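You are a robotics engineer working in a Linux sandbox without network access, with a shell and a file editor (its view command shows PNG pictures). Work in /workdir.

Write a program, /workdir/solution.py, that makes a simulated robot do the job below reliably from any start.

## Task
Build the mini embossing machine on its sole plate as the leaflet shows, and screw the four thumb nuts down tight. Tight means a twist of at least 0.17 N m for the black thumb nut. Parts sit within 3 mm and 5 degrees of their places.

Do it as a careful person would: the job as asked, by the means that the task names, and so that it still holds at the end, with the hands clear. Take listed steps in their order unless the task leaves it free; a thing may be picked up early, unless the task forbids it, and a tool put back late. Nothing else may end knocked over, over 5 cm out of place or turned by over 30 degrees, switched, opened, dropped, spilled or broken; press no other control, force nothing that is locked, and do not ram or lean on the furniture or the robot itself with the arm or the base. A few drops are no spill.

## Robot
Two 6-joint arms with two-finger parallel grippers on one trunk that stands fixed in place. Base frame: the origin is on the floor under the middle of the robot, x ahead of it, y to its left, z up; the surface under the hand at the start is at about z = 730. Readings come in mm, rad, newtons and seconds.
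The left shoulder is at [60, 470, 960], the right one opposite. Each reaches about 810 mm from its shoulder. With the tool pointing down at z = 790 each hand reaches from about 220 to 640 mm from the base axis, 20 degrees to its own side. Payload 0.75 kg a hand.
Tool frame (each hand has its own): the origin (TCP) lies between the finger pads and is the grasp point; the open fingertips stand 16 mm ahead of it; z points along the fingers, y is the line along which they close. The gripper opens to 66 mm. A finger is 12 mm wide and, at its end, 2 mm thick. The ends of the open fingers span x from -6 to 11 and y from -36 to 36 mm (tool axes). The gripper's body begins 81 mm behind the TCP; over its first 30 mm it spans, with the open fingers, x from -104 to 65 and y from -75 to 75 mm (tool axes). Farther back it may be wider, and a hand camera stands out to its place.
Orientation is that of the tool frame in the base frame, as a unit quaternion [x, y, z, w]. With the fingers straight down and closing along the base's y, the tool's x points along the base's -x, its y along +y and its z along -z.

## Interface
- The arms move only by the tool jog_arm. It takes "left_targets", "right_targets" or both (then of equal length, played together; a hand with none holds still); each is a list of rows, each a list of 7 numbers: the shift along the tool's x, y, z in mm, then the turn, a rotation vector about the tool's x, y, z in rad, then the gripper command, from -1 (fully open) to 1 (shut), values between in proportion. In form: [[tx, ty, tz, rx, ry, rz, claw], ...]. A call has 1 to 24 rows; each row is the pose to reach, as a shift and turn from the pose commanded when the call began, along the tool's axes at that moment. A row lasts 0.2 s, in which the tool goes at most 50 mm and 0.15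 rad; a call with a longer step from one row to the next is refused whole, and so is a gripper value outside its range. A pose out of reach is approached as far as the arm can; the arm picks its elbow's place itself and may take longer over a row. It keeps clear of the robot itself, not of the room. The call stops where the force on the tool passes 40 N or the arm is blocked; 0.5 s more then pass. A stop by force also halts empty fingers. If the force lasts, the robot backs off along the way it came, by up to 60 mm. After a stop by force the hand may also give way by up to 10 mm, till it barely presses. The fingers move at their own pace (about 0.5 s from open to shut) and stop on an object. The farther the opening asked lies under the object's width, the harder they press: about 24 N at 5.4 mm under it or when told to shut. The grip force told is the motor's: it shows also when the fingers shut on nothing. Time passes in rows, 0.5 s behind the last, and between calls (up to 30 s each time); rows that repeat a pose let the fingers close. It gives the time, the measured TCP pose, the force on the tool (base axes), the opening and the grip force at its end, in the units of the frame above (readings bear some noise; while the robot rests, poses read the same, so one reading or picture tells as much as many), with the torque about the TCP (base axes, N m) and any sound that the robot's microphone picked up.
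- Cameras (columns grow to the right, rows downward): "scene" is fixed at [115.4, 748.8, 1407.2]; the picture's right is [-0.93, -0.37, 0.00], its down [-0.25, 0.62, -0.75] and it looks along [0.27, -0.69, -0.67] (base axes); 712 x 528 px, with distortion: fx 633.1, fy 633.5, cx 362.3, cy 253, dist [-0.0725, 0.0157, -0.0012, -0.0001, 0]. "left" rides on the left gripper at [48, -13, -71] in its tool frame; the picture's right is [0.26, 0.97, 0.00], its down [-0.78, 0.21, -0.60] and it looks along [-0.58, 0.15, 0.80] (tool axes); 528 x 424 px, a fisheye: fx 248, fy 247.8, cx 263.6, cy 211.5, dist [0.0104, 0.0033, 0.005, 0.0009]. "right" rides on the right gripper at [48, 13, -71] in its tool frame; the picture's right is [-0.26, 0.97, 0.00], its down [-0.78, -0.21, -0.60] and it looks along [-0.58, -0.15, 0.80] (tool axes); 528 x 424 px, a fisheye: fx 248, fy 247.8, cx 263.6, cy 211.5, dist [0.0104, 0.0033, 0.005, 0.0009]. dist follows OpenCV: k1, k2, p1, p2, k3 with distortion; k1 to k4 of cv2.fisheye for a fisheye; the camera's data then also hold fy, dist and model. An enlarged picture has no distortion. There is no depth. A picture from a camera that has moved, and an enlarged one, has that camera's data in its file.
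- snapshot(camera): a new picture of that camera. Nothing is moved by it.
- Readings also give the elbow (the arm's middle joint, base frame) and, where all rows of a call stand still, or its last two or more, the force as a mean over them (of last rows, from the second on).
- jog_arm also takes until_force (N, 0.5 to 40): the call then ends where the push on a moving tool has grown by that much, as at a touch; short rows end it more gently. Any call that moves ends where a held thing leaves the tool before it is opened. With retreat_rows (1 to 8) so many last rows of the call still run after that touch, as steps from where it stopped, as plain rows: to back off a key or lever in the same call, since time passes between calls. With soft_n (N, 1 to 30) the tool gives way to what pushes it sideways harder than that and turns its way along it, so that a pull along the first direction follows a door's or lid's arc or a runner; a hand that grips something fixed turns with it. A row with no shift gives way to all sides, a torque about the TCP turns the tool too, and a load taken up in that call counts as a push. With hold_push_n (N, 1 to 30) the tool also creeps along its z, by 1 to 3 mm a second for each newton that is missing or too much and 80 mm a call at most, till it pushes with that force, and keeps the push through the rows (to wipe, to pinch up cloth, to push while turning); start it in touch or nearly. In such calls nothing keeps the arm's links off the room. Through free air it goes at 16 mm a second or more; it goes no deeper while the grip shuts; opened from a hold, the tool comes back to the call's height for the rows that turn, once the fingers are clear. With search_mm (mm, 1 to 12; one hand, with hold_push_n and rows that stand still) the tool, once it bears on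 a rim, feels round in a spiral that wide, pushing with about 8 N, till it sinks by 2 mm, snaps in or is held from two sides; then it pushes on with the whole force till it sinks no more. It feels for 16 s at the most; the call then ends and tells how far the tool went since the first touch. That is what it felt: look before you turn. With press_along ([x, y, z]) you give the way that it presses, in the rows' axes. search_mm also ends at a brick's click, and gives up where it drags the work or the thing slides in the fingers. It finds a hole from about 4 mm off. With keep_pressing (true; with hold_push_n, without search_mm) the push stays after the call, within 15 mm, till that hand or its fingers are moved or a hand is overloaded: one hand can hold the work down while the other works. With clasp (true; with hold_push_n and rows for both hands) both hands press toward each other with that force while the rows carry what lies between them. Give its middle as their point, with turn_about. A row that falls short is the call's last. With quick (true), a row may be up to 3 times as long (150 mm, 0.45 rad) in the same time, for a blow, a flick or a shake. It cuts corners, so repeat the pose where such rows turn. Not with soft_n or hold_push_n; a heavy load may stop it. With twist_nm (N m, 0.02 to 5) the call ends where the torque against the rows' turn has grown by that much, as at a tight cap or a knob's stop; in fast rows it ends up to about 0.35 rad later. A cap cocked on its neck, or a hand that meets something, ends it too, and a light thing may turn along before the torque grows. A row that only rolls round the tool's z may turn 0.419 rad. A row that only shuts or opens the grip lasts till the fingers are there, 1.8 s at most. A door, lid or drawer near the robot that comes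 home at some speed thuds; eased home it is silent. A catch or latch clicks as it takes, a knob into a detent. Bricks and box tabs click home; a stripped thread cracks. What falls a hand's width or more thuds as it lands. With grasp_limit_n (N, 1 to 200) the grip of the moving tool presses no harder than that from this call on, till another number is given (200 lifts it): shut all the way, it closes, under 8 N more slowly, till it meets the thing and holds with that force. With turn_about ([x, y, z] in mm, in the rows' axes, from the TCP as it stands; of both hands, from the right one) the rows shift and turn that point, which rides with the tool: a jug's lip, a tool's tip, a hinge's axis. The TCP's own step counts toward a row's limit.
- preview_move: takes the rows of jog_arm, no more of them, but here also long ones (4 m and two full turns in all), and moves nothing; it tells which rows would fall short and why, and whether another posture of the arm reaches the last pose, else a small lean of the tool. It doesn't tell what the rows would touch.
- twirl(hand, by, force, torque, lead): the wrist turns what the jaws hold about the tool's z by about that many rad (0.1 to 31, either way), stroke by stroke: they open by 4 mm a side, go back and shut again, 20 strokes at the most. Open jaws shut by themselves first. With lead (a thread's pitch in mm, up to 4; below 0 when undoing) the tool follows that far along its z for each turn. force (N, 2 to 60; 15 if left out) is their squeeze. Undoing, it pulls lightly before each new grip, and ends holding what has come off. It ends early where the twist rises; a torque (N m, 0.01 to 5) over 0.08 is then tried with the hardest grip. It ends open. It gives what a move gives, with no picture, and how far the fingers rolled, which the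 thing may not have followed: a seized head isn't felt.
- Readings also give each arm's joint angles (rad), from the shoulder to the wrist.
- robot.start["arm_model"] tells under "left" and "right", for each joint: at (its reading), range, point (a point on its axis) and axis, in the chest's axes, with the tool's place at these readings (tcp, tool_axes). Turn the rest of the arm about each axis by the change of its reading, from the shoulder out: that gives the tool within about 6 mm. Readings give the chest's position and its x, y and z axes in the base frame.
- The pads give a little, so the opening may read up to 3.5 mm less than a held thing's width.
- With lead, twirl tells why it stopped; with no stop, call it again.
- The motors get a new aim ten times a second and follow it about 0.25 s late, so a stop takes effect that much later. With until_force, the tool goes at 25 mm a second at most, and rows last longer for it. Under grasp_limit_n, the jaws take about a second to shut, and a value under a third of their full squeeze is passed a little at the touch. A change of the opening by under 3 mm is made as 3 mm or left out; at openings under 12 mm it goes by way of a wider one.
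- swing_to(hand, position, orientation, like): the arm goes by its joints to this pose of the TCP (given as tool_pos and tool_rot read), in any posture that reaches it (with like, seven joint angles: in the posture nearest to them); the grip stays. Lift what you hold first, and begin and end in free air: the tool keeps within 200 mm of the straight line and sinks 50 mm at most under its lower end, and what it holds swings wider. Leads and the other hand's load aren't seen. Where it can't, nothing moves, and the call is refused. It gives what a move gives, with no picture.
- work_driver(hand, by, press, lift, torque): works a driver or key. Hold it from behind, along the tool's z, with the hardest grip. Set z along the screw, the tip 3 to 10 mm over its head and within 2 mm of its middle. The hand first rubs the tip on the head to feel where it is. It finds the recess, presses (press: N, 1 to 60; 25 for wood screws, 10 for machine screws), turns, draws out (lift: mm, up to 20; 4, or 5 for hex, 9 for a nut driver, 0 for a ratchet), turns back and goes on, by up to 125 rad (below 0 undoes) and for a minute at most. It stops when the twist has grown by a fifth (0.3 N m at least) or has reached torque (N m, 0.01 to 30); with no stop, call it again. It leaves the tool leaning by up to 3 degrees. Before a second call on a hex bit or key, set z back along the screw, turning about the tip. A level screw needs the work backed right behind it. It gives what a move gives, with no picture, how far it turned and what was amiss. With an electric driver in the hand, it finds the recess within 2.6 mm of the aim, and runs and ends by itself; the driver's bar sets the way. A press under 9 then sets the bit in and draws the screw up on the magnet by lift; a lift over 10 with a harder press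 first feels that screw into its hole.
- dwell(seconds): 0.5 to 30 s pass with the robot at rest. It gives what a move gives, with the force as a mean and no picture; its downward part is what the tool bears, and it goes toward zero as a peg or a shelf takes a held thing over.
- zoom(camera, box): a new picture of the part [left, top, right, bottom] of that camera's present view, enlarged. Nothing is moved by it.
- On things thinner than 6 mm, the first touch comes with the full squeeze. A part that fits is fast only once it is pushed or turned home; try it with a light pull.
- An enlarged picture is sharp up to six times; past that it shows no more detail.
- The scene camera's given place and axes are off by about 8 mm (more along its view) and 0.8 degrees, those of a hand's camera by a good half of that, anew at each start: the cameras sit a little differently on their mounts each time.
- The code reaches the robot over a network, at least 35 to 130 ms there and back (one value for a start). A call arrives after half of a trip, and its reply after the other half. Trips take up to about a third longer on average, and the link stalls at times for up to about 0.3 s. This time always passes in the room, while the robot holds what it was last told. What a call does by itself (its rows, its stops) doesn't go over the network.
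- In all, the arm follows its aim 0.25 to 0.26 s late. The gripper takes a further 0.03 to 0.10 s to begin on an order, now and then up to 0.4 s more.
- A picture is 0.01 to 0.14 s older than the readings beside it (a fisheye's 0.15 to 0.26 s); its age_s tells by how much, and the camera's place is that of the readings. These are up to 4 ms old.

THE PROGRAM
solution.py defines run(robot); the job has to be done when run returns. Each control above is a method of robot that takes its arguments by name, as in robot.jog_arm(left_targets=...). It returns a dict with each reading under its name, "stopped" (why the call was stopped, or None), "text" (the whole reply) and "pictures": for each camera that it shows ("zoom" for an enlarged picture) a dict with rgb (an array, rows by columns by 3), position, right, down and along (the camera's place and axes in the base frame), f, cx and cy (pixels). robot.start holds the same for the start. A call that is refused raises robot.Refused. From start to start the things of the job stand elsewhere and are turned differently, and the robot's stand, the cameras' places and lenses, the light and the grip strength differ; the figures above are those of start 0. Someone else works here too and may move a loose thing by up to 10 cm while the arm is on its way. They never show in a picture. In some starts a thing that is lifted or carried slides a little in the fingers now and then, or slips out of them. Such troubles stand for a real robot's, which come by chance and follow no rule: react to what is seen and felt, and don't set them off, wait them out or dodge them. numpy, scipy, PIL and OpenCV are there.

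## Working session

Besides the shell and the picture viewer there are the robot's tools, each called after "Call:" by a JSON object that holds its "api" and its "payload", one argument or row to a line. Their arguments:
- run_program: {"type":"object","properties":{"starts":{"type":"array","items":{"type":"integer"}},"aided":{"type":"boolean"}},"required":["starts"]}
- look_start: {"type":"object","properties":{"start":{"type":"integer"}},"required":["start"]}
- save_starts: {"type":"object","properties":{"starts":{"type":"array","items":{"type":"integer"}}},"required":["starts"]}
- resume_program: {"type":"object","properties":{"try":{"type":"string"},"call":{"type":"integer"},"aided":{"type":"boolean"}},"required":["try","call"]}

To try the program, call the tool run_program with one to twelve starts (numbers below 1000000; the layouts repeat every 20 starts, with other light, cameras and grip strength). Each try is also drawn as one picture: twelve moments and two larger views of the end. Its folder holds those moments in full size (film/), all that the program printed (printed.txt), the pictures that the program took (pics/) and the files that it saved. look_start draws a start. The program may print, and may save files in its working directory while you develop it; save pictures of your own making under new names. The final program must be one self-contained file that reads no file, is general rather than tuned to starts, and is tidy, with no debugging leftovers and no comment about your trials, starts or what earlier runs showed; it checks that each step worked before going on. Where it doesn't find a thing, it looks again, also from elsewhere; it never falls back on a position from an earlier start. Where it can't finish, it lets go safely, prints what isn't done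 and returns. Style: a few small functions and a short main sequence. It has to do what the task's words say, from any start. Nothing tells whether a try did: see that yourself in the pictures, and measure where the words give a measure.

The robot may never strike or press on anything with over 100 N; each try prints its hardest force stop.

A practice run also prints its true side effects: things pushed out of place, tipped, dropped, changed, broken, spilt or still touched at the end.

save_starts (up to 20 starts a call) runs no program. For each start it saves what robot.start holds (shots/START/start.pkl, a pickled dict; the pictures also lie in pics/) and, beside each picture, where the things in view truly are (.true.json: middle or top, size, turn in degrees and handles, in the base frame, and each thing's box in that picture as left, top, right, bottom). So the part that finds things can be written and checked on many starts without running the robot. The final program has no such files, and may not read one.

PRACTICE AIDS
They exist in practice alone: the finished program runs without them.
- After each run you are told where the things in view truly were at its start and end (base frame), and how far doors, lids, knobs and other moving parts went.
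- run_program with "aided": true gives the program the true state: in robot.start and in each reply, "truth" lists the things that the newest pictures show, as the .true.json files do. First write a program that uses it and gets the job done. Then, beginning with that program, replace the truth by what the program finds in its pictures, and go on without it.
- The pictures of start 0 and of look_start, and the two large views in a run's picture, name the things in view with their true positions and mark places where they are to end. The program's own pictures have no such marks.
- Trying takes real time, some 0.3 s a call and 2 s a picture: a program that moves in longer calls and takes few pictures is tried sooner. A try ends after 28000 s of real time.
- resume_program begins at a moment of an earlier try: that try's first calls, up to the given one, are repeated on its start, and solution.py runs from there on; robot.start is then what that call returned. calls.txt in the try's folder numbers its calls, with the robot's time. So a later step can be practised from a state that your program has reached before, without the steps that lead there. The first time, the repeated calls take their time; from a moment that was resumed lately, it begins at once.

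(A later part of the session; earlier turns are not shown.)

```bash
cd /workdir && cat src/d_arm.py src/e_finding.py
```

```text
# ---------------------------------------------------------------- the arms

UPPER_ARM, FOREARM, HAND = 305.9, 300, 200
LIMITS = np.array([[-2.9, .18, .38, -2.95, .3, -2.95], [2.9, 2.6, 2.4, 2.95, 2.1, 2.95]])
PLAY, SHOULDER = np.array([2.8, 19, 5.5, 2.2, 3.8, 3]) / 1000, np.eye(6)[1]
OPEN = 66
SAFE_HEIGHT = 138
HAND_BOXES = np.array([[[-21, -76, -103], [21, 76, -76]], [[-34, -45, -230], [34, 45, -96]],
                       [[36, -32, -130], [73, 32, -64]], [[0, -32, -140], [73, 32, -94]],
                       [[-111, -26, -140], [0, 26, -97]]], np.float32)
HAND_BODY = np.vstack([lattice(*box.T) for box in HAND_BOXES])
STAND_CORNER, STAND_ROOM, SIDE_ROOM = np.array([40, -205]), 100, 605
# Spread of the calibration's numbers: shoulder place and tilt, joint offsets, camera mount.
SPREAD = np.r_[100, 100, 8, .005, .005, .02, .012, .012, .04, .04, .04, 4, 4, 7, .008, .008, .008]


def forward(joints):
    """Tool poses, from the shoulder, for azimuth, elevation, elbow bend and the wrist's roll, pitch and roll."""
    out = np.eye(4)
    for k, (axis, length) in enumerate(zip((Z, -Y, Y, X, Y, X), (0, UPPER_ARM, FOREARM, 0, HAND, 0))):
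        out = out @ pose(turn=joints[..., k, None] * axis) @ pose(length * X)
    return out @ spin(Y, 90)


def inverse(tools):
    x, y, z, place = (tools[..., :3, k] for k in range(4))
    wrist = place - HAND * z
    azimuth = np.arctan2(wrist[..., 1], wrist[..., 0])
    bend = np.arccos(np.clip(((wrist ** 2).sum(-1) - UPPER_ARM ** 2 - FOREARM ** 2) / (2 * UPPER_ARM * FOREARM), -1, 1))
    elevation = (np.arctan2(wrist[..., 2], norm(wrist[..., :2], axis=-1))
                 + np.arctan2(FOREARM * np.sin(bend), UPPER_ARM + FOREARM * np.cos(bend)))
    rise = elevation - bend
    fore = np.stack([np.cos(rise) * np.cos(azimuth), np.cos(rise) * np.sin(azimuth), np.sin(rise)], -1)
    side = np.stack([-np.sin(azimuth), np.cos(azimuth), 0 * azimuth], -1)
    return np.stack([azimuth, elevation, bend, np.arctan2((z * side).sum(-1), (z * np.cross(side, fore)).sum(-1)),
                     np.arccos(np.clip((z * fore).sum(-1), -1, 1)),
                     np.arctan2((y * fore).sum(-1), -(x * fore).sum(-1))], -1)


def finger(opening, sign, length=70):
    """Corners of a finger, in the tool's frame."""
    return np.array([[TIP[0] + x * (4.5 + .35 * back), sign * (opening / 2 + y), TIP[2] - back]
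                     for back in (0, length) for x in (-1, 1) for y in (.115 * back, min(2 + .49 * back, 28.5))])


FINGERS = {sign: Shape([finger(0, sign)]) for sign in (-1, 1)}


def hand_corners(opening):
    return np.vstack([finger(opening, -1), finger(opening, 1), HAND_BODY])


class Arm:
    """One arm with its camera. It takes and gives true poses in the world."""

    def __init__(self, robot, side):
        self.robot, self.side, start = robot, side, robot.start
        self.shoulder = np.add(start['chest position'], start['arm_model'][side]['point'][1])
        self.expected = np.r_[self.shoulder - (450, 0, 730 - TABLE), np.zeros(14)]
        self.errors, self.local, self.fixes = self.expected.copy(), np.eye(4), []
        self.opening, self.asked, self.load, self.play = OPEN, OPEN, np.zeros((0, 3)), np.zeros(6)
        self.mishaps = []
        self.update(start)
        data = start['pictures'][side]
        camera = pose(data['position'] - self.shoulder,
                      Rotation.from_matrix(np.array([data['right'], data['down'], data['along']]).T).as_rotvec())
        self.given_mount = inv(self.read) @ camera
        self.lens = Picture(data, self.camera)

    def update(self, reply):
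        def reading(name):
            return np.array(reply[f'{self.side}_{name}'], float)
        self.read = pose(reading('tool_pos') - self.shoulder, Rotation.from_quat(reading('tool_rot')).as_rotvec())
        self.joints, self.width = inverse(self.read), float(reading('width'))
        self.force, self.moment, self.stopped = reading('wrist_force'), reading('moment'), reply['stopped']

    def call(self, control, **arguments):
        try:
            return getattr(self.robot, control)(**arguments)
        except self.robot.Refused as refusal:
            raise Trouble(f'{control} was refused: {refusal}') from refusal

    def model(self, joints, errors):
        return pose(errors[:3], [*errors[3:5], 0]) @ forward(joints + errors[5:11])

    def mount(self, errors):
        return self.given_mount @ pose(errors[11:14], errors[14:])

    @property
    def tool(self):
        return self.local @ self.model(self.joints, self.errors)

    @property
    def camera(self):
        return self.tool @ self.mount(self.errors)

    def solve(self, tools):
        """The joint readings at which the tool truly stands at these poses."""
        return inverse(inv(self.local @ pose(self.errors[:3], [*self.errors[3:5], 0])) @ tools) - self.errors[5:11]

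    def slack(self, tools):
        """How far (rad) a stack of poses is inside the joints' limits, or the like for the hand's room
        from the robot's stand and from what stands beside the table."""
        joints = self.solve(tools)
        slack = np.minimum(joints - LIMITS[0], LIMITS[1] - joints).min(-1)
        good = slack > -.1
        body = apply(tools[good], HAND_BODY)
        room = norm((body[..., ::2] - self.errors[:3:2] - STAND_CORNER).clip(0), axis=-1) - STAND_ROOM
        slack[good] = np.minimum(slack[good], np.minimum(room, SIDE_ROOM - abs(body[..., 1])).min(-1) / 100)
        return slack

    def calibrate(self, afresh=False):
        """Fits the arm's errors to all camera poses that the grid gave. The first of them tells which cell is which."""
        joints, seen = map(np.array, zip(*self.fixes))

        def misfit(errors, spread):
            cameras = self.model(joints, errors) @ self.mount(errors)
            shift = seen[:, :3, 3] - cameras[:, :3, 3]
            shift[1:, :2] = wrap(shift[1:, :2])
            shift[1:, :2] /= spread
            return np.r_[shift.ravel() / .5, vector(inv(cameras) @ seen)[:, 3:].ravel() / .0025,
                         (errors - self.expected) / SPREAD]
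        for spread in (1e3, 10, 3, 1) if afresh else (1,):
            self.errors = least_squares(misfit, self.errors, x_scale=SPREAD, args=(spread,), max_nfev=25 if afresh else 4,
                                        loss='soft_l1' if spread > 10 else 'cauchy', f_scale=2).x

    def picture(self, data):
        picture = Picture(data, self.camera)
        picture.blockers = [(shape, self.tool @ pose(sign * self.width / 2 * Y)) for sign, shape in FINGERS.items()]
        return picture

    def snapshot(self):
        return self.picture(self.call('snapshot', camera=self.side)['pictures'][self.side])

    def look(self):
        """Takes a picture and lets the grid in it correct where the arm believes it is."""
        picture = self.snapshot()
        if fit_grid(picture, rough=False) or fit_grid(picture, rough=True):
            if gap(picture.camera, self.camera)[0] < 6:
                self.fixes.append((self.joints, picture.camera))
                self.calibrate()
                self.local = picture.camera @ inv(self.model(self.joints, self.errors) @ self.mount(self.errors))
        picture.camera = self.lens.camera = self.camera
        return picture

    def zoom(self, point, span):
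        """An enlarged picture of so many mm around a point."""
        self.lens.camera = self.camera
        half = np.clip(self.lens.focal[0] * span / 2 / norm(point - self.camera[:3, 3]), 36, 170)
        middle = np.clip(self.lens.project(point), half, np.array(self.lens.rgb.shape[1::-1]) - half)
        box = [int(v) for v in np.r_[middle, middle].round() + int(half) * np.array([-1, -1, 1, 1])]
        return self.picture(self.call('zoom', camera=self.side, box=box)['pictures']['zoom'])

    def jog(self, rows, **options):
        """Plays rows of shifts and turns. A change of the opening comes first."""
        rows = rows if self.opening == self.asked else [np.zeros(6), *rows]
        targets = [[*map(float, row), float(1 - 2 * self.opening / OPEN)] for row in rows]
        self.asked = self.opening
        self.update(self.call('jog_arm', **{f'{self.side}_targets': targets}, **options))

    def follow(self, path, pace=40, **options):
        """Drives through joint readings, at most so many mm a row. False if it was stopped.
        The command runs ahead of each joint by the play that the joint's friction leaves."""
        path = np.vstack([self.joints, path])
        progress = np.r_[0, np.cumsum(abs(np.diff(path, axis=0)).max(1) + 1e-9)]
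        marks = np.linspace(0, progress[-1], int(progress[-1] / .004) + 2)
        path = np.array([np.interp(marks, progress, angles) for angles in path.T]).T
        radius = (UPPER_ARM * np.cos(path[:, 1]) + FOREARM * np.cos(path[:, 1] - path[:, 2]))[:, None]
        bands, plays = PLAY * np.where(SHOULDER, .5 + radius / 1050, 1), [self.play]
        for step, band in zip(np.diff(path, axis=0), bands):
            plays.append(np.clip(plays[-1] + step * band / .002, -band, band))
        aim, ahead = forward(self.joints + self.play), forward(path + plays)
        gone, k = np.r_[0, np.cumsum(norm(np.diff(forward(path)[:, :3, 3], axis=0), axis=1))], 0
        while k < len(path) - 1:
            steps, rows = vector(inv(aim) @ ahead), [np.zeros(6)]
            while k < len(path) - 1 and len(rows) < 23 and norm(rows[-1][3:]) < 2.7:
                sizes = norm((steps[k + 1:] - rows[-1]).reshape(-1, 2, 3), axis=2) / [46, .14]
                k += max(np.r_[(sizes > 1).any(1) | (gone[k + 1:] - gone[k] > pace), True].argmax(), 1)
                rows.append(steps[k])
            self.jog(rows[1:] + rows[-1:], **options)
            aim = aim @ pose(rows[-1][:3], rows[-1][3:])
            if self.stopped:
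                self.play = -SHOULDER * (radius[k] - 290) / 15000
                return False
        play = inverse(aim) - self.joints
        play += .5 * np.clip(plays[-1] - play, -.008, .008) * (abs(plays[-1]) > .9 * bands[-1])
        self.play = np.clip(play, -bands[-1] - .01, bands[-1] + .01)
        return True

    def move(self, tool, **options):
        """A straight move."""
        return self.follow(self.solve(line(self.tool, tool)), **options)

    def insist(self, path, **options):
        """Drives through free air. The joints' friction alone can stop the arm, so it goes on from where it got to."""
        for _ in range(3):
            if self.follow(path, **options):
                return True
            if 'force' not in self.stopped:
                break
            path = path[abs(path - self.joints).max(1).argmin():]
        return False

    def feel_down(self):
        """Feels round with a held part that bears on a rim, and pushes it in."""
        self.jog(np.zeros((2, 6)), hold_push_n=4, search_mm=5, press_along=(-self.tool[2, :3]).tolist())
        self.play = 0 * self.play

    def ease(self):
        """After a push the command lies far below the tool. Raises it at the shoulder alone, till that follows."""
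        start = self.joints
        for _ in range(8):
            self.follow([self.joints + .003 * SHOULDER])
            if self.stopped or self.joints[1] > start[1] + .001:
                break
            self.play = self.play - .006 * SHOULDER

    def settle(self, tool, within=.6, tries=5):
        """Corrects the pose till the soft joints have brought the tool there."""
        for _ in range(tries):
            distance, angle = gap(self.tool, tool)
            if max(distance, angle * .7) < within or not self.move(tool, pace=25):
                break
        return not self.stopped

    def lowest(self, tools):
        return apply(tools, np.vstack([hand_corners(OPEN), self.load]))[..., 2].min(-1)

    def raised(self, tool, by):
        """The pose lifted, and drawn in where the arm needs that."""
        inward = unit((self.errors[:3] - tool[:3, 3] + HAND * tool[:3, 2]) * [1, 1, 0])
        choices = pose(np.arange(0, 100, 2)[:, None] * inward + by * Z) @ tool
        return choices[(self.solve(choices)[:, 2] > LIMITS[0, 2] - .04).argmax()]

    def travel(self, tool):
        """Goes up, over everything on the table and down to a pose."""
        if max(gap(self.tool, tool)) < 10 and self.move(tool, pace=20):
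            return
        start, end = (self.raised(place, max(SAFE_HEIGHT - self.lowest(place), 0)) for place in (self.tool, tool))
        shares = np.linspace(0, 1, 300)[:, None]
        for hump in np.arange(0, .8, .04):
            over = self.solve(start) * (1 - shares) + self.solve(end) * shares
            over[:, 1:3] += hump * np.sin(np.pi * shares) ** .7 * [1, .6]
            if self.lowest(self.model(over[::6], self.errors)).min() > SAFE_HEIGHT - 6:
                break
        if len(self.load) and gap(self.tool, start)[0] > 4:
            self.insist(self.solve(line(self.tool, start)))
            if not self.settle(start, within=8, tries=2) or start[2, 3] - self.tool[2, 3] > 10:
                raise Trouble(f'what the {self.side} hand holds does not come up')
        path = np.vstack([self.solve(line(self.tool, start)), over])
        if not (self.insist(path) and (gap(end, tool)[0] < 1 or self.insist(self.solve(line(self.tool, tool)), pace=30))):
            raise Trouble(f'the {self.side} arm was stopped on its way')

    def grip(self, opening):
        self.opening = opening
        self.jog(np.zeros((1, 6)))

    def viewpoints(self, point, distance):
        """Poses in reach from which the camera sees a point from above, clear of the fingers, and their slants."""
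        ray = self.lens.rays(self.lens.centre - [0, 55])
        aimed = pose(turn=np.cross(ray, Z) / norm(ray[:2]) * np.arccos(ray[2])) @ inv(self.mount(self.errors))
        slants = np.radians(np.vstack([[0, 0], ring(12, 8), ring(24, 8), ring(36, 12)]))
        tools = combos(pose(point, np.c_[slants, 0 * slants[:, 0]]), spin(Z, np.arange(0, 360, 20)),
                       pose(distance * Z, np.pi * X) @ aimed)
        good = (self.slack(tools) > .12) & (self.lowest(tools) > SAFE_HEIGHT - 10)
        return tools[good], np.repeat(norm(slants, axis=1), 18)[good]

    def view(self, point, distance=260, unlike=()):
        """Goes to see a point: steeply and with little travel, or else as unlike some earlier joint readings as may be."""
        for farther in (0, 30, 60):
            tools, slants = self.viewpoints(np.asarray(point, float), distance + farther)
            if len(tools):
                joints = self.solve(tools)
                cost = 6 * slants + abs(joints - self.joints).max(1)
                for earlier in unlike:
                    cost += 8 * np.exp(-norm((joints - earlier) * [0, 0, 0, 1.5, 1.5, .7], axis=1))
                self.travel(tools[cost.argmin()])
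                return True
        return False

    def park(self):
        sign = np.sign(self.shoulder[1])
        home = np.array([-.3 * sign, 1.3, 1.5, 0, 1.2, np.clip(self.joints[5], -2.5, 2.5)])
        if abs(self.joints - home).max() > .15:
            self.travel(self.model(home, self.errors))


# ---------------------------------------------------------------- finding things

def edge_maps(rgb, slack):
    """For eight directions, how clearly an edge runs that way near each pixel. Thin bright lines don't count."""
    image = blur(cv2.morphologyEx(blur(np.sqrt(rgb + np.float32(8)), .5), cv2.MORPH_OPEN, np.ones((3, 3))), .6)
    gx, gy = slope(image, 1, 0), slope(image, 0, 1)
    xx, yy, xy = (gx * gx).sum(2), (gy * gy).sum(2), (gx * gy).sum(2)
    rise, direction, maps = np.hypot(xx - yy, 2 * xy), np.arctan2(2 * xy, xx - yy), []
    for angle in np.arange(8) * np.pi / 8:
        across = np.array([round(np.cos(angle)), -round(np.sin(angle))])
        crest = (rise >= np.roll(rise, across, (0, 1))) & (rise >= np.roll(rise, -across, (0, 1)))
        clear = crest * rise / (rise + .12) * np.clip(-2.5 * np.cos(direction - 2 * angle) - 1.3, 0, 1)
        maps.append(blur(cv2.dilate(clear.astype(np.float32), np.ones((slack, slack))), .6))
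    return np.array(maps)


def find_plate(picture):
    """The grid crossing on which the sole plate stands, if the picture shows it."""
    maps, eye = edge_maps(picture.rgb, 5), picture.camera[:3, 3]
    crossings = np.round(eye / GRID) * GRID * [1, 1, 0] + GRID * lattice(range(-10, 11), range(-10, 11), (0,))
    index = PLATE.edges(300 * Z)
    index = index[PLATE.middles[index, 2] < 11]
    pixels, ends = (picture.project(crossings[:, None] + PLATE.middles[index] + k * PLATE.steps[index]) for k in (0, 1))
    bins = np.round(np.arctan2(*(ends - pixels).T[::-1]).T * 8 / np.pi).astype(int) % 8
    seen = ((pixels >= 0) & (pixels < np.array(maps.shape[:0:-1]) - 1)).all(-1)
    u, v = (pixels.round().astype(int) * seen[..., None]).transpose(2, 0, 1)
    scores = (maps[bins, v, u] * seen).mean(1)
    second, best = np.sort(scores)[-2:]
    return crossings[scores.argmax()] if best > .45 and best > 1.25 * second else None


def calibrate(arm):
    """Finds the sole plate, makes it the origin, and learns the arm's errors from a round of views."""
    sign = np.sign(arm.shoulder[1])
    for spot in ((0, 30), (50, -50), (-50, 110), (60, 60), (-60, -50), (0, 180), (0, -130)):
        if arm.view([spot[0], sign * spot[1], 0], 250):
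            picture = arm.snapshot()
            plate = find_plate(picture) if fit_grid(picture, rough=True) else None
            if plate is not None:
                break
    else:
        raise Trouble(f'the {arm.side} camera does not find the sole plate')
    arm.expected[:3] -= plate
    arm.errors = arm.expected.copy()
    arm.fixes = [(arm.joints, pose(-plate) @ picture.camera)]
    for spot in ((-110, 60), (0, 140), (-80, 250), (40, 260), (-110, 150), (-40, 60), (-20, 200), (-100, 220), (0, 100)):
        arm.calibrate(afresh=True)
        if len(arm.fixes) == 7:
            return
        if arm.view([spot[0], sign * spot[1], 0], 250, unlike=[joints for joints, _ in arm.fixes]):
            picture = arm.snapshot()
            if fit_grid(picture, rough=True):
                arm.fixes.append((arm.joints, picture.camera))
    raise Trouble(f'the {arm.side} camera does not see the grid')
```

```bash
cd /workdir && cat src/f_fitting.py src/g_bench.py
```

```text
Match = collections.namedtuple('Match', 'evidence share place')
LYING = np.diag([5, 5, .3, .002, .002, .15])
FREE = np.diag([5, 5, 8, .15, .15, .15])


def find_edges(picture, shape, place, reach):
    """For the shape's visible edge pieces: where they are, their normals and lengths in the picture,
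    and how far off and how clear the best edge within reach (pixels) is."""
    index = shape.edges(apply(inv(place), picture.camera[:3, 3]))
    points = apply(place, shape.middles[index])
    pixels = picture.project(points)
    along = picture.project(points + shape.steps[index] @ place[:3, :3].T) - pixels
    good = picture.shows(points) & (norm(along, axis=1) > .5)
    if good.sum() < 8:
        return None
    points, pixels, along = points[good], pixels[good], along[good]
    normals, offsets = unit(along)[:, ::-1] * [1, -1], np.arange(-reach - 2, reach + 3)
    spots = (pixels[:, None, None] + normals[:, None, None] * offsets[:, None, None]
             + along[:, None, None] * np.linspace(-.4, .4, 5)[:, None]).astype(np.float32).reshape(len(points), -1, 2)
    values = cv2.remap(picture.tones, spots, None, cv2.INTER_LINEAR, borderMode=cv2.BORDER_REPLICATE)
    values = values.reshape(len(points), -1, 5, 3).mean(2)
    rise = np.where(shape.thin[index[good], None], 3 * (values[:, 2:] + values[:, :-2] - 2 * values[:, 1:-1]).sum(2).clip(0),
                    norm(values[:, 2:] - values[:, :-2], axis=2))
    before, here, after = rise[:, :-2], rise[:, 1:-1], rise[:, 2:]
    peak = (here > before) & (here >= after)
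    offsets = offsets[2:-2] + peak * .5 * (before - after) / np.minimum(before - 2 * here + after, -1e-6)
    clear = peak * np.tanh((here / .45) ** 2)
    best = np.arange(len(points)), (clear * here ** .25 * np.exp(-(offsets / reach) ** 2)).argmax(1)
    return points, normals, norm(along, axis=1), offsets[best], clear[best], shape.drawn[index[good]]


def fit(picture, shape, start, spread, reaches=(12, 8, 6, 4, 3, 3)):
    """Moves a shape from its start pose till its edges lie on the picture's. The spread (6 x n) holds the likely
    shifts and turns about the shape's middle, in world axes. Gives the pose and the share of edges borne out."""
    middle, moved, place = apply(start, shape.middle), np.zeros(spread.shape[1]), start
    for reach in reaches:
        found = find_edges(picture, shape, place, reach)
        if found is None:
            return Match(-1e3, 0, start)
        points, normals, lengths, offsets, clear, drawn = found
        pixels = picture.project(points)
        slopes = np.stack([((picture.project(points + .1 * axis) - pixels) * normals).sum(1) * 10 for axis in (X, Y, Z)], 1)
        jacobian, step = np.c_[slopes, np.cross(points - apply(place, shape.middle), slopes)] @ spread, 0 * moved
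        for _ in range(6):
            errors = offsets - jacobian @ step
            weight = clear * lengths.clip(max=12) / 12 / (1 + (errors / reach * 2.5) ** 2) ** 2 * (3 / reach) ** 2
            step += np.linalg.solve(jacobian.T * weight @ jacobian + np.eye(len(step)), jacobian.T * weight @ errors - moved - step)
        moved += step
        place = pose(middle + spread[:3] @ moved, spread[3:] @ moved) @ pose(-middle) @ start
    across, along = (abs(((pixels[:, None] - pixels) * way).sum(2)) for way in (normals, normals[:, ::-1] * [1, -1]))
    crowd = (np.exp(-(across / 2.5) ** 2) * (1 - along / lengths).clip(0)).sum(1)
    lengths = lengths / crowd * norm(middle - picture.camera[:3, 3]) / picture.focal[0]
    borne = (clear * np.exp(-(errors / 2) ** 2)) @ lengths
    return Match(borne - np.where(drawn, .25, .4) @ lengths, borne / lengths.sum(), place)


def colour_maps(rgb, grey):
    """How well colours suit each paint, from 0 to 1, given the colour of the mat."""
    r, g, b = np.moveaxis(np.log((rgb + 4.) / (grey + 4.)), -1, 0)
    warmth, light = r - b, (r + g + b) / 3
    rules = {'teal': -warmth - .25, 'orange': np.minimum(warmth - .5, 2 * (r - g - .27)),
             'cream': np.minimum(.33 - abs(warmth - .08), light + .6), 'steel': .35 - abs(warmth),
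             'black': np.minimum(.45 - abs(warmth), -.25 - light), 'wood': np.minimum(warmth - .17, light + .8)}
    return {name: np.clip(.5 + 5 * rule, 0, 1) for name, rule in rules.items()}


class Plan:
    """A picture redrawn as if from straight above."""

    def __init__(self, picture, middle, half, step):
        self.eye, self.step, self.corner = picture.camera[:3, 3], step, middle[:2] - half
        size = int(2 * half / step)
        self.spots = np.dstack([np.indices((size, size)).T * step + self.corner, np.zeros((size, size))])
        pixels = picture.project(self.spots).astype(np.float32)
        self.rgb = cv2.remap(blur(picture.rgb, max(.5, step * picture.focal[0] / self.eye[2] / 2.5)), pixels, None, cv2.INTER_LINEAR)
        seen = picture.shows(self.spots[1::3, 1::3].reshape(-1, 3)).astype(np.float32)
        self.seen = cv2.resize(seen.reshape(int(len(seen) ** .5), -1), (size, size)) > .9
        self.edges = np.where(self.seen, edge_maps(self.rgb, 3), np.float32(.25))
        self.colours = colour_maps(blur(self.rgb.astype(np.float32), 1), picture.grey)

    def guesses(self, kind, count):
        """The poses at which the outline of a kind of part, seen from above, fits best."""
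        found, size = [], len(self.rgb)
        for rest in kind.found_in:
            index = kind.shape.edges(apply(inv(rest), 1e4 * Z))
            points, steps = apply(rest, kind.shape.middles[index]), kind.shape.steps[index] @ rest[:3, :3].T
            height = np.median(points[:, 2])
            keep = (abs(points[:, 2] - height) < 8) & (norm(steps[:, :2], axis=1) > .7) & ~kind.shape.drawn[index]
            points, steps = points[keep], steps[keep]
            scale = self.eye[2] / (self.eye[2] - height + 5) / self.step
            reach = int(norm(points[:, :2], axis=1).max() * scale) + 2
            edges = [np.pad(edges, reach, constant_values=.25) for edges in self.edges]
            paint = np.pad(np.where(self.seen, self.colours[kind.colour], .5).astype(np.float32), reach, constant_values=.5)
            best, yaws = np.zeros((size, size), np.float32), np.zeros((size, size))
            for yaw in np.arange(0, 180, 6 if reach * self.step > 25 else 20):
                turned, run = apply(spin(Z, yaw), points)[:, :2] * scale, apply(spin(Z, yaw), steps)
                bins = np.round(np.arctan2(run[:, 1], run[:, 0]) * 8 / np.pi).astype(int) % 8
                score = sum(edges[k][v:v + size, u:u + size] for k, (u, v) in zip(bins, turned.round().astype(int) + reach))
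                inner = (turned[::4] * .6).round().astype(int) + reach
                score *= sum(paint[v:v + size, u:u + size] for u, v in inner) / len(inner) / len(bins)
                yaws[score > best], best = yaw, np.maximum(best, score)
            peaks = np.argwhere((best == cv2.dilate(best, np.ones((9, 9)))) & (best > .3) & self.seen)
            for v, u in sorted(peaks, key=lambda peak: -best[tuple(peak)])[:count]:
                spots = [self.eye + (self.spots[v, u] - self.eye) * (1 - (height + level) / self.eye[2]) - height * Z
                         for level in (0, TABLE)]
                spot = spots[int(ground(spots[0]) < 0)]
                found.append((best[v, u], pose(spot, np.radians(yaws[v, u]) * Z) @ rest))
        return sorted(found, key=lambda guess: -guess[0])


def paint(picture, kind, place):
    """How well the colour at a pose suits a kind of part, from 0 to 1."""
    points = apply(place, (kind.shape.skin[::3] + kind.shape.middle * .25) / 1.25)
    pixels = picture.project(points)[picture.shows(points)].round().astype(int)
    colours = picture.rgb[pixels[:, 1], pixels[:, 0]]
    return colour_maps(colours, picture.grey)[kind.colour].mean() if len(colours) > len(points) / 3 else 0


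def ways_to_lie(kind, rest, spot):
    """Poses in which a part may rest at a spot: flat on the mat or the table, or leaning off the board's edge."""
    inside, ways = np.r_[spot[:2] - BOARD[0], BOARD[1] - spot[:2]], [(0, ground(spot))]
    if abs(inside.min()) < 15 + norm(kind.shape.corners - kind.shape.middle, axis=1).max():
        ways = [(0, 0), *((tilt, TABLE) for tilt in (0, 12, 22, 32)[int(inside.min() > 12):4 if kind.tips else 1])]
    for tilt, level in ways:
        poses = combos(spin([-Y, X, Y, -X][inside.argmin()], tilt), spin(Z, np.arange(0, 360, 15 if kind is NUT else 5)), rest)
        sunk = apply(poses, kind.shape.corners)[..., 2].min(1) * (tilt > 0)
        yield from np.split(pose((level - sunk)[:, None] * Z) @ poses, 4)


def sweep(picture, kind, spot, reach=14):
    """Slides the outline of a part, resting in each of its ways, over the picture near a spot. Gives the best poses."""
    shape, eye, pixel = kind.shape, picture.camera[:3, 3], picture.project(spot)
    shrink = (.8 if kind is NUT else 1.5) * picture.focal[0] / norm(spot - eye)
    small = cv2.resize(picture.rgb, None, fx=1 / shrink, fy=1 / shrink, interpolation=cv2.INTER_AREA)
    seen = picture.shows(picture.on_level((lattice(*map(range, small.shape[:2]))[:, ::-1] + .5) * shrink, spot[2]))
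    painted = cv2.dilate(colour_maps(small, picture.grey)[kind.colour], np.ones((3, 3)))
    maps = np.pad((edge_maps(small, 2) * (.3 + .7 * painted) - .25) * seen.reshape(small.shape[:2]), [(0, 0)] + [(2 * reach + 1,) * 2] * 2)
    windows = np.lib.stride_tricks.sliding_window_view(maps, (2 * reach + 1,) * 2, axis=(1, 2))

    def slide(place):
        middle = apply(place, shape.middle)
        place = pose(picture.on_level(pixel, middle[2]) - middle) @ place
        index = shape.edges(apply(inv(place), eye))
        index = index[~shape.drawn[index] | (kind is NUT)]
        index = index[::len(index) // 70 + 1]
        a, b = (picture.project(apply(place, shape.middles[index] + k * shape.steps[index])) / shrink for k in (0, 1))
        bins = np.round(np.arctan2(*(b - a).T[::-1]) * 8 / np.pi).astype(int) % 8
        u, v = (a.astype(int) + reach + 1).clip(0, np.array(windows.shape[2:0:-1]) - 1).T
        score = np.tensordot(norm(b - a, axis=1) / norm(b - a, axis=1).sum(), windows[bins, v, u], 1)
        shift = (np.array(np.unravel_index(score.argmax(), score.shape)[::-1]) - reach) * shrink
        return score.max(), pose(picture.on_level(pixel + shift, middle[2]) - picture.on_level(pixel, middle[2])) @ place

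    for k, rest in enumerate(kind.found_in):
        found = [max(map(slide, poses), key=lambda entry: entry[0]) for poses in ways_to_lie(kind, rest, spot)]
        yield from (place for _, place in sorted(found, key=lambda entry: -entry[0])[:3 if k else 10])


def best_of(matches):
    return max(matches, key=lambda match: match.evidence)


def identify(picture, kind, spot, known=()):
    """The best match for a kind of part near a spot: lying flat in one of its ways, or else at a slant.
    Unless it is at a known pose, it counts for less where little of it shows or the colour is wrong."""
    def refine(starts, spread):
        matches = [fit(picture, kind.shape, place, spread, (8, 6, 4, 3, 3)) for place in starts]
        leading = sorted(matches, key=lambda match: -match.evidence)[:1 if kind.tips else 8]
        return matches + [fit(picture, kind.shape, match.place @ twin, spread, (5, 4, 3, 3)) for match in leading for twin in kind.twins]

    flat = refine([*known, *sweep(picture, kind, spot)], LYING)
    best = max(flat, key=lambda match: match.evidence + 20 * kind.in_holder(match.place))
    trust = 1
    if kind.tips:
        slanted = best_of(refine([match.place for match in sorted(flat, key=lambda match: -match.evidence)[:12]], FREE))
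        best = slanted if slanted.evidence > best.evidence + .6 * len(kind.shape.middles) ** .5 else best
        trust = np.clip(4 * best.evidence / norm(kind.shape.steps[kind.shape.sharp], axis=1).sum(), 0, 1) ** .5
    known = any(norm(apply(place, kind.shape.middle) - apply(best.place, kind.shape.middle)) < 6 for place in known)
    trust = 1 if known else trust * min(1, 1.5 * paint(picture, kind, best.place))
    return best._replace(share=best.share * trust * (1.1 if kind.colour == 'steel' else 1))


# ---------------------------------------------------------------- what stands where

CLEAR, SURE, LIKELY = .76, .69, .52
VIEWS = (-90, 90), (60, 110), (50, 330), (-100, 340)
MORE_VIEWS = (-20, 220), (-20, 440), (-170, 220), (0, 0), (110, 220), (-180, 30), (-150, 480), (80, 480), (-20, 580)
FARTHEST = 190, 590
BOARD_RIM = Shape([prism(lattice(*BOARD.T), -1, 0)]).middles


class Part:
    """A part at a pose, with the share of its edges that a picture bore out. Halfway, it is on its way to a seat."""

    def __init__(self, kind, place, share=1., halfway=False):
        self.kind, self.place, self.share, self.halfway = kind, place, share, halfway
        self.middle, self.skin = apply(place, kind.shape.middle), apply(place, kind.shape.skin)
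        self.cells = set(map(tuple, np.round(self.skin[:, :2] / 5)))

    def overlaps(self, other):
        return len(self.cells & other.cells) > .4 * min(len(self.cells), len(other.cells))


def cradle(part):
    """Points on the wooden cradle of a roller or the hood."""
    along, points = part.place[:3, 1], lattice(range(-36, 37, 4), (-36, -32, -28, 28, 32, 36), (4, 8))
    if part.kind is not HOOD:
        points = lattice(range(-18, 19, 4), (-47, -42, -37, 37, 42, 47), np.arange(part.kind.holder + 6, 0, -5))
    return points @ [np.cross(along, Z), along, Z] + part.place[:3, 3] * [1, 1, 0]


def find_pegs(plan):
    """Points on the small wooden pegs that stand on the mat."""
    wood = (plan.colours['wood'] > .5) & plan.seen
    _, _, stats, centres = cv2.connectedComponentsWithStats(wood.astype(np.uint8))
    spots = np.insert(centres[(stats[:, cv2.CC_STAT_AREA] > 3) & (stats[:, 2:4].max(1) < 10)] * plan.step + plan.corner, 2, 0, axis=1)
    spots += (plan.eye - spots) * 5 / plan.eye[2]
    spots = spots[(ground(spots + 6) == 0) & (ground(spots - 6) == 0) & (norm(spots - plan.eye, axis=1) < 1.35 * plan.eye[2])]
    return (spots[:, None] * [1, 1, 0] + prism(ring(3, 6), 3, 7)).reshape(-1, 3)


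class Bench:
    """The arms, the loose parts, the parts that are built in, and what else is in the way."""

    def __init__(self, robot):
        self.arms = Arm(robot, 'left'), Arm(robot, 'right')
        self.sightings, self.built, self.pegs, self.cradles = [], [], np.zeros((0, 3)), np.zeros((0, 3))
        self.lost_at, self.searched, self.attempt = np.zeros(2), set(), None

    def use(self, arm):
        """Makes room for an arm."""
        self.arms[arm is self.arms[0]].park()
        return arm

    def note_mishap(self):
        """Makes the posture of the last attempt less welcome, and a new search worth while."""
        if self.attempt:
            arm, tool = self.attempt
            arm.mishaps.append(arm.solve(tool))
        self.searched, self.attempt = set(), None

    def obstacles(self, without=None):
        parts = [part.skin for part in self.loose + self.built if part is not without]
        return np.vstack([PLATE.skin, BOARD_RIM, self.pegs, self.cradles, *parts]).astype(np.float32)

    def close_up(self, arm, point, span=150):
        """An enlarged picture that knows what the rest of the machine hides in it."""
        picture = arm.zoom(point, span)
        if norm(point[:2]) < 180:
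            others = [(part.kind.shape, part.place) for part in self.built if norm(part.middle - point) > 3]
            picture.blockers += [(PLATE, np.eye(4)), *others]
        return picture

    @property
    def loose(self):
        """The best sightings that go together. The roller with the crank comes first, as it holds the plain one's shape."""
        ranked, parts = sorted(self.sightings, key=lambda part: -part.share), []
        for part in [part for part in ranked if part.kind is CRANKED][:1] + ranked:
            if sum(other.kind is part.kind for other in parts + self.built) < part.kind.count and not any(map(part.overlaps, parts)):
                parts.append(part)
        return parts

    def forget(self, part):
        self.sightings = [other for other in self.sightings if not other.overlaps(part)]
        self.lost_at = part.middle[:2]

    def missing(self, kind, share=SURE):
        return kind.count - sum(part.kind is kind and part.share > share for part in self.loose + self.built)

    def doubts(self, kind):
        """Sightings of a kind that a second look may bear out."""
        parts = [part for part in self.loose if part.share > SURE]
        known = len(parts)
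        for part in sorted(self.sightings, key=lambda part: -part.share):
            if part.kind is kind and not any(map(part.overlaps, parts)):
                parts.append(part)
        return parts[known:known + 3]

    def scan(self, spot, kinds=KINDS, unlike=False):
        """Looks down on a spot and notes the pegs and the parts of these kinds around it."""
        arm = self.use(self.arms[int(spot[1] < 0)])
        if not arm.view([*spot, 0], 270, unlike=[arm.joints] * unlike):
            return
        picture = arm.look()
        plan = Plan(picture, np.array([*spot, 0]), 190, 1.6)
        self.pegs = np.vstack([self.pegs, find_pegs(plan)])
        for kind in kinds:
            tried = [part for part in self.loose if part.share > CLEAR and part.kind is not PLAIN]
            if not self.missing(kind, CLEAR):
                continue
            guesses = [Part(kind, place) for score, place in plan.guesses(kind, 5) if score > .44]
            for guess in [part for part in self.doubts(kind) if norm(part.middle[:2] - spot) < 60] + guesses:
                if not on_plate(guess.middle) and (abs(guess.middle[:2]) < FARTHEST).all() and not any(map(guess.overlaps, tried)):
                    match = identify(self.close_up(arm, guess.middle, 90 if kind is NUT else 170), kind, guess.middle)
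                    tried.append(guess)
                    if match.share > LIKELY:
                        self.sightings.append(Part(kind, match.place, match.share))

    def search(self, kind):
        """Looks round for the missing parts of a kind, from where one was last lost outward."""
        spots = sorted(((x, sign * y) for x, y in VIEWS + MORE_VIEWS for sign in (1, -1)), key=lambda spot: norm(spot - self.lost_at))
        for spot in [self.lost_at] * self.lost_at.any().item() + [part.middle[:2] for part in self.doubts(kind)] + spots:
            if self.missing(kind):
                self.scan(spot, [kind], unlike=True)
        self.searched.add(kind)

    def find(self, kind):
        """The loose parts of a kind. Where a search has not found them all, it makes do with those that it has."""
        for _ in range(2):
            if kind not in self.searched or not any(part.kind is kind for part in self.loose):
                self.search(kind)
        return [part for part in self.loose if part.kind is kind]

    def look_again(self, part):
        """Forgets all that was seen around a part and finds it anew."""
        self.sightings = [other for other in self.sightings if norm(other.middle - part.middle) > 90]
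        self.lost_at = part.middle[:2]
        for kind in KINDS:
            self.search(kind)

    def survey(self):
        for arm, sign in zip(self.arms, (1, -1)):
            calibrate(self.use(arm))
            for x, y in VIEWS:
                self.scan((x, sign * y))
        for kind in KINDS:
            self.search(kind)
        self.cradles = np.vstack([self.cradles, *(cradle(part) for part in self.loose if part.kind.in_holder(part.place))])
```

```bash
cd /workdir && cat src/h_planning.py src/j_main.py
```

```text
# ---------------------------------------------------------------- planning

EXTRA_MOVE = 4
FIRST_TURN = 60
STROKE_OPENING = 38
PAD = TIP - 5 * Z
MISHAP_RANGE = np.array([.2, .3, .4, .6, .4, .6])
SKEWS = np.vstack([0 * Z, *(sign * angle * np.eye(3) for sign in (-1, 1) for angle in (9, 18, 27, 38, 50))])
Hold = collections.namedtuple('Hold', 'tool opening place seat')


def clearance(tool, opening, points):
    """How far the hand is from the nearest of the points; below zero where it meets them."""
    local = apply(inv(tool).astype(np.float32), points)
    x, y, back = abs(local[:, 0] - TIP[0]), abs(local[:, 1]) - opening / 2, TIP[2] - local[:, 2]
    fingers = np.max([-back, x - np.minimum(4.5 + .35 * back, 29), .115 * back - y, y - np.minimum(2 + .49 * back, 28.5)], 0)
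    body = local[back > 65]
    return min(fingers.min(initial=99), np.maximum(HAND_BOXES[:, :1] - body, body - HAND_BOXES[:, 1:]).max(2).min(initial=99))


@functools.cache
def usable_grasps(kind):
    """The grasps in which only the pads touch the part, their widths, and a toll for being off its middle."""
    skin, pads = kind.shape.skin.astype(np.float32), apply(kind.grasps, PAD[None])[:, 0]
    good = np.array([clearance(grasp, min(width + 8, OPEN), skin) > 2.5 for grasp, width in zip(kind.grasps, kind.widths)])
    tolls = (norm(pads - kind.shape.middle * (kind is not CRANKED), axis=1) / 40) ** 2 + kind.tolls
    return kind.grasps[good], kind.widths[good], tolls[good]


def awkwardness(arm, ways, leeway=0):
    """What it costs an arm to take its tool through a few poses, for many such ways at once.
    Postures in which something went wrong before cost more."""
    joints, slack = arm.solve(ways), arm.slack(ways).min(0) + .03 * leeway
    smooth = abs(np.diff(joints, axis=0)).max((0, -1)) < 1.2
    toll = sum(3 * np.exp(-(((joints[0] - mishap) / MISHAP_RANGE) ** 2).sum(-1)) for mishap in arm.mishaps)
    return np.where(smooth & (slack > 0), .15 / (slack.clip(0) + .05) + toll, np.inf)


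def bites(tool, width, skin):
    """Whether both pads find a part as they shut."""
    local = apply(inv(tool), skin)
    across = local[(abs(local[:, 0] - TIP[0]) < 5) & (local[:, 2] < TIP[2] - 3), 1]
    return len(across) > 0 and np.ptp(across) > width - 1


class Placement:
    """A place for a part, as poses that all do, with what each grasp costs each arm in each of them.
    The ways are these poses, the same raised, and any others that the part must take. Obstacles are checked only on demand.
    Where the poses are askew to a part, it is the pads' middle that stays where it would be on that part."""

    def __init__(self, arms, ways, grasps, obstacles, spares, toll=0, askew_to=None, seats=None, leeway=0):
        self.poses, (self.grasps, self.widths, _), self.spares, self.seats = ways[0], grasps, spares, seats
        self.askew_to, self.leeway, self.others = askew_to, leeway, ways[2:]
        self.obstacles = obstacles[norm(obstacles[:, :2] - self.poses[:, :2, 3].mean(0), axis=1) < 280]
        self.backdrop = max(162, self.poses[0, 0, 3] + 50)
        unskewed = self.poses if askew_to is None else np.resize(askew_to.place @ askew_to.kind.same, self.poses.shape)
        self.shifts = (unskewed - self.poses)[:, :3] @ (self.grasps @ np.r_[PAD, 1]).T
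        heights = (self.poses[:, None, 2:3] @ self.grasps)[:, :, 0]
        n, g = np.nonzero(heights[..., 2] < .05 + .1 * leeway)
        lowest = (heights[n, g, :3] @ hand_corners(self.widths.min()).T).min(1) + heights[n, g, 3] + self.shifts[n, 2, g]
        n, g = (index[lowest + leeway > ground(self.poses[:, :3, 3]).min()] for index in (n, g))
        posture = 3 * (1 + heights[n, g, 2]) + .5 * (-heights[n, g, 0]).clip(0) + np.broadcast_to(toll, len(self.poses))[n]
        tools = np.array(ways)[:, n] @ self.grasps[g]
        tools[..., :3, 3] += self.shifts[n, :, g]
        self.costs = np.full((len(arms), len(self.grasps), len(self.poses)), np.inf, np.float32)
        self.costs[:, g, n] = [awkwardness(arm, tools, leeway) + posture for arm in arms]
        self.best, self.holds = self.costs.min(2), {}

    def room(self, tool, opening):
        corners = apply(tool, hand_corners(opening))
        room = min(1 + 1.5 * (corners[:, 2] - ground(corners)).min(), (self.backdrop + .3 * corners[:, 2] - corners[:, 0]).min(), 9)
        if room + self.leeway > 1:
            room = min(room, clearance(tool, opening, self.obstacles[self.obstacles[:, 2] > corners[:, 2].min() - 9]))
        return room + self.leeway

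    def hold(self, arm, g):
        """An arm's best hold with a grasp, now with the obstacles taken into its cost."""
        while np.isfinite(self.best[arm, g]) and (g, n := self.costs[arm, g].argmin()) not in self.holds:
            place = pose(self.shifts[n, :, g]) @ self.poses[n]
            tool = place @ self.grasps[g]
            room, opening = max(((self.room(tool, opening), opening) for opening in np.minimum(self.widths[g] + self.spares, OPEN)),
                                key=lambda entry: entry[0])
            room = min([room] + [self.room(way[n] @ self.grasps[g], opening) for way in self.others if room > 1])
            works = room > 1 and (self.askew_to is None or bites(tool, self.widths[g], self.askew_to.skin))
            self.costs[:, g, n] += 8 / (room + 1) - .8 if works else np.inf
            self.holds[g, n] = Hold(tool, opening, place, None if self.seats is None else self.seats[n])
            self.best[:, g] = self.costs[:, g].min(1)
        return self.holds.get((g, self.costs[arm, g].argmin()))


def entry_height(kind):
    """The height from which a part goes straight down to its seat."""
    return ROD_TOP + 12 + 11 * (kind.colour == 'steel')


def rise_of(part):
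    """How far a part has to go straight up to be free."""
    return max(entry_height(part.kind) - part.kind.level(part.place), 10) if on_plate(part.middle) else 50


def lying(arms, part, grasps, obstacles, skewed=False, leeway=0):
    """Where a part lies. Fingers that come at a skew turn it as they shut, most readily about an upright axis."""
    kind, skews = part.kind, SKEWS if skewed else SKEWS[:1]
    poses = combos(part.place, pose(turn=np.radians(skews)), kind.same)
    toll = np.repeat(norm(skews, axis=1) / 5 - abs(skews @ part.place[2, :3]) / 10, len(kind.same))
    return Placement(arms, [poses, pose(rise_of(part) * Z) @ poses], grasps, np.vstack([obstacles, part.skin], dtype=np.float32),
                     np.array([10, 18, 28, 42][:4 if skewed else 2]), toll, part if skewed else None, leeway=leeway)


def seated(arms, kind, seats, grasps, obstacles, leeway=0):
    """Seats in the machine. Where the hand can't go all the way, the part may be let go a little higher."""
    lifts = np.array([lift for lift in kind.lifts if lift == kind.lifts[0] or seats[0][2, 3] + lift < ROD_TOP - 10])
    poses = combos(pose(np.outer(lifts, Z)), seats, kind.same)
    ways = [poses, pose(np.outer(entry_height(kind) - kind.level(poses), Z)) @ poses]
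    if kind is NUT:
        ways += [poses @ spin(Z, -FIRST_TURN * share) for share in (.5, 1)]
    toll = np.repeat((lifts - lifts[0]) / kind.lifts[-1] * 6, len(poses) // len(lifts))
    seats = combos([np.eye(4)] * len(lifts), seats, kind.same)
    return Placement(arms, ways, grasps, obstacles, np.array([6]), toll, seats=seats, leeway=leeway)


def stopovers(arms, kind, grasps, obstacles):
    """Free places on the mat in front of the plate, where a part can be set down and taken anew."""
    tree, spots = KDTree(obstacles[obstacles[:, 2] > 1, :2]), lattice(range(-145, -115, 7), range(-140, 141, 10), (0,))
    room, found = tree.query(spots[:, :2])[0].clip(max=60) - abs(spots[:, 1]) / 10, []
    for _ in range(2):
        spot = spots[room.argmax()]
        room[norm(spots - spot, axis=1) < 50] = -np.inf
        for rest, yaw in itertools.product(kind.rests, range(0, 360, 30)):
            poses = pose(spot, np.radians(yaw) * Z) @ rest @ kind.same
            skin = apply(poses[0], kind.shape.skin)
            if tree.query(skin[:, :2])[0].min() > 10 and not any(gap(poses, other.poses[0])[0].min() + gap(poses, other.poses[0])[1].min() < 1 for other in found):
                found.append(Placement(arms, [poses, pose(50 * Z) @ poses], grasps, obstacles, np.array([14]), 2 * (skin[:, 2].max() > 60)))
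    return found


def route(start, goal, stops, tolls):
    """The cheapest way from one placement to another, by two stops at most: its cost, and its first arm, grasp and placement."""
    places = [goal, *stops]
    for _ in range(1000):
        costs, known = np.array([place.best for place in places]) + tolls, sum(len(place.holds) for place in [start, *places])
        onward = [np.r_[0, np.full(len(stops), np.inf)]]
        for _ in range(2):
            arriving = (costs + onward[-1][:, None, None]).min(0)
            onward.append(np.r_[0, (costs[1:] + arriving).min((1, 2)) + EXTRA_MOVE])
        here, leaving, legs = start, start.best + tolls, []
        for rest in onward[::-1]:
            totals = (leaving + costs + rest[:, None, None]).reshape(len(places), -1)
            k = totals.min(1).argmin()
            options = [divmod(index, len(tolls)) for index in np.argsort(totals[k])[:25] if np.isfinite(totals[k, index])]
            if not options:
                return np.inf, None, None, None
            legs.append((totals[k].min(), *options[0], places[k]))
            for option in options:
                if places[k].hold(*option) and np.isfinite(places[k].best[option]):
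                    here.hold(*option)
            here, leaving = places[k], costs[k]
            if here is goal:
                break
        if known == sum(len(place.holds) for place in [start, *places]):
            return legs[0]
    return np.inf, None, None, None


def plan_pick(bench, part, seats):
    """The arm, hold, grasp and width with which to take a part toward a seat, and whether it goes there directly; or None.
    It tries the direct way first, then stopovers, then skewed pinches, and last of all less room for the hand."""
    kind, obstacles, grasps = part.kind, bench.obstacles(without=part), usable_grasps(part.kind)
    arms, stops = bench.arms, []
    for tries, enough in enumerate((2 * EXTRA_MOVE, 5 * EXTRA_MOVE, 8 * EXTRA_MOVE, np.inf)):
        leeway = 1.5 * (tries == 3)
        if tries in (0, 3):
            goal = seated(arms, kind, seats, grasps, obstacles, leeway / 2)
        if tries == 1:
            stops = stopovers(arms, kind, grasps, obstacles)
        else:
            start = lying(arms, part, grasps, obstacles, tries > 1 and kind.tips, leeway)
        cost, arm, g, place = route(start, goal, stops, grasps[2])
        if cost < enough:
            break
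    bench.dev = cost, place and place.hold(arm, g), place and grasps[1][g]  # DEV
    return place and (bench.arms[arm], start.hold(arm, g), grasps[0][g], grasps[1][g], place is goal)


def plan_put(bench, arm, kind, held, seats, direct):
    """The hold in which to let go of a part that the hand has in this pose: at a seat, at a stopover, or None."""
    obstacles, index = bench.obstacles(), bench.arms.index(arm)
    grasps = inv(held)[None], np.array([arm.width + .5]), np.array([5.])
    goal = seated(bench.arms, kind, seats, grasps, obstacles, leeway=1)
    hold = goal.hold(index, 0)
    if goal.best[index, 0] < (4 if direct else 1) * EXTRA_MOVE:
        return hold
    grasps = tuple(map(np.concatenate, zip(grasps, usable_grasps(kind))))
    hand = types.SimpleNamespace(best=np.full((2, len(grasps[0])), np.inf), holds={}, hold=lambda *_: None)
    hand.best[index, 0] = 0
    place = route(hand, seated(bench.arms, kind, seats, grasps, obstacles), stopovers(bench.arms, kind, grasps, obstacles), grasps[2])[3]
    return place and place.hold(index, 0)


def way_in(arm, hold, obstacles):
    """The clearest way into a hold: a pose over it where the hand can open wide, and the pose straight below that
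    from which the hand goes along its fingers."""
    def merit(back):
        near = hold.tool @ pose(-back * Z)
        way = np.vstack([line(hold.tool, near)[::3], pose(np.outer(range(0, 100, 8), Z)) @ near])
        return arm.slack(way[:-6]).min() > 0, min(3, *(clearance(tool, hold.opening, obstacles) for tool in way))
    obstacles = obstacles[norm(obstacles[:, :2] - hold.tool[:2, 3], axis=1) < 280]
    near = hold.tool @ pose(-max((10, 20, 0, 35, 50), key=merit) * Z)
    above = [arm.raised(near, by) for by in range(40, 160, 10)]
    return next((tool for tool in above if clearance(tool, OPEN, obstacles) > 8), above[-1]), near


def plan_stroke(bench, seat):
    """The arm that turns a nut farthest in one stroke, with little lean, and its poses along that stroke."""
    grasps, widths, tolls = (values[usable_grasps(NUT)[1] == 23] for values in usable_grasps(NUT))
    obstacles = bench.obstacles()
    obstacles = obstacles[(obstacles[:, 2] > 99) & (norm(obstacles[:, :2] - seat[:2, 3], axis=1) > 14)]
    turns, options = seat @ spin(Z, -np.arange(0, 360, 5)), []
    for grasp, toll in zip(grasps[grasps[:, 2, 2] < -.55], tolls[grasps[:, 2, 2] < -.55]):
        tools = turns @ grasp
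        for arm in bench.arms:
            costs = awkwardness(arm, np.array([tools, np.roll(tools, -1, 0), pose(30 * Z) @ tools])) + toll
            good = np.isfinite(costs) & (arm.slack(tools) > .04)
            good[good] = [clearance(tool, STROKE_OPENING, obstacles) > 3 for tool in tools[good]]
            runs = np.array([np.r_[np.roll(good, -first)[:42], False].argmin() for first in range(72)])
            first = np.where(runs == runs.max(), np.roll(arm.slack(tools), -runs.max() // 2), -9).argmax()
            merit = runs.max() * np.exp(-costs[(first + runs.max() // 2) % 72] / 10) * (-grasp[2, 2]) ** .7
            options.append((merit, arm, np.roll(tools, -first, 0)[:runs.max()]))
    _, arm, tools = max(options, key=lambda option: option[0])
    if len(tools) < 5:
        raise Trouble('no arm can turn the nut')
    return arm, tools


def run(robot):
    bench = Bench(robot)
    try:
        bench.survey()
        for kind, seats in LEAFLET:
            build_in(bench, kind, seats)
    except Trouble as trouble:
        left = [kind.name for kind in KINDS if sum(part.kind is kind for part in bench.built) < kind.count]
        print(f'Stopped: {trouble}. Not built in: {", ".join(left)}.')
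    for arm in bench.arms:
        with contextlib.suppress(Trouble):
            arm.park()
```

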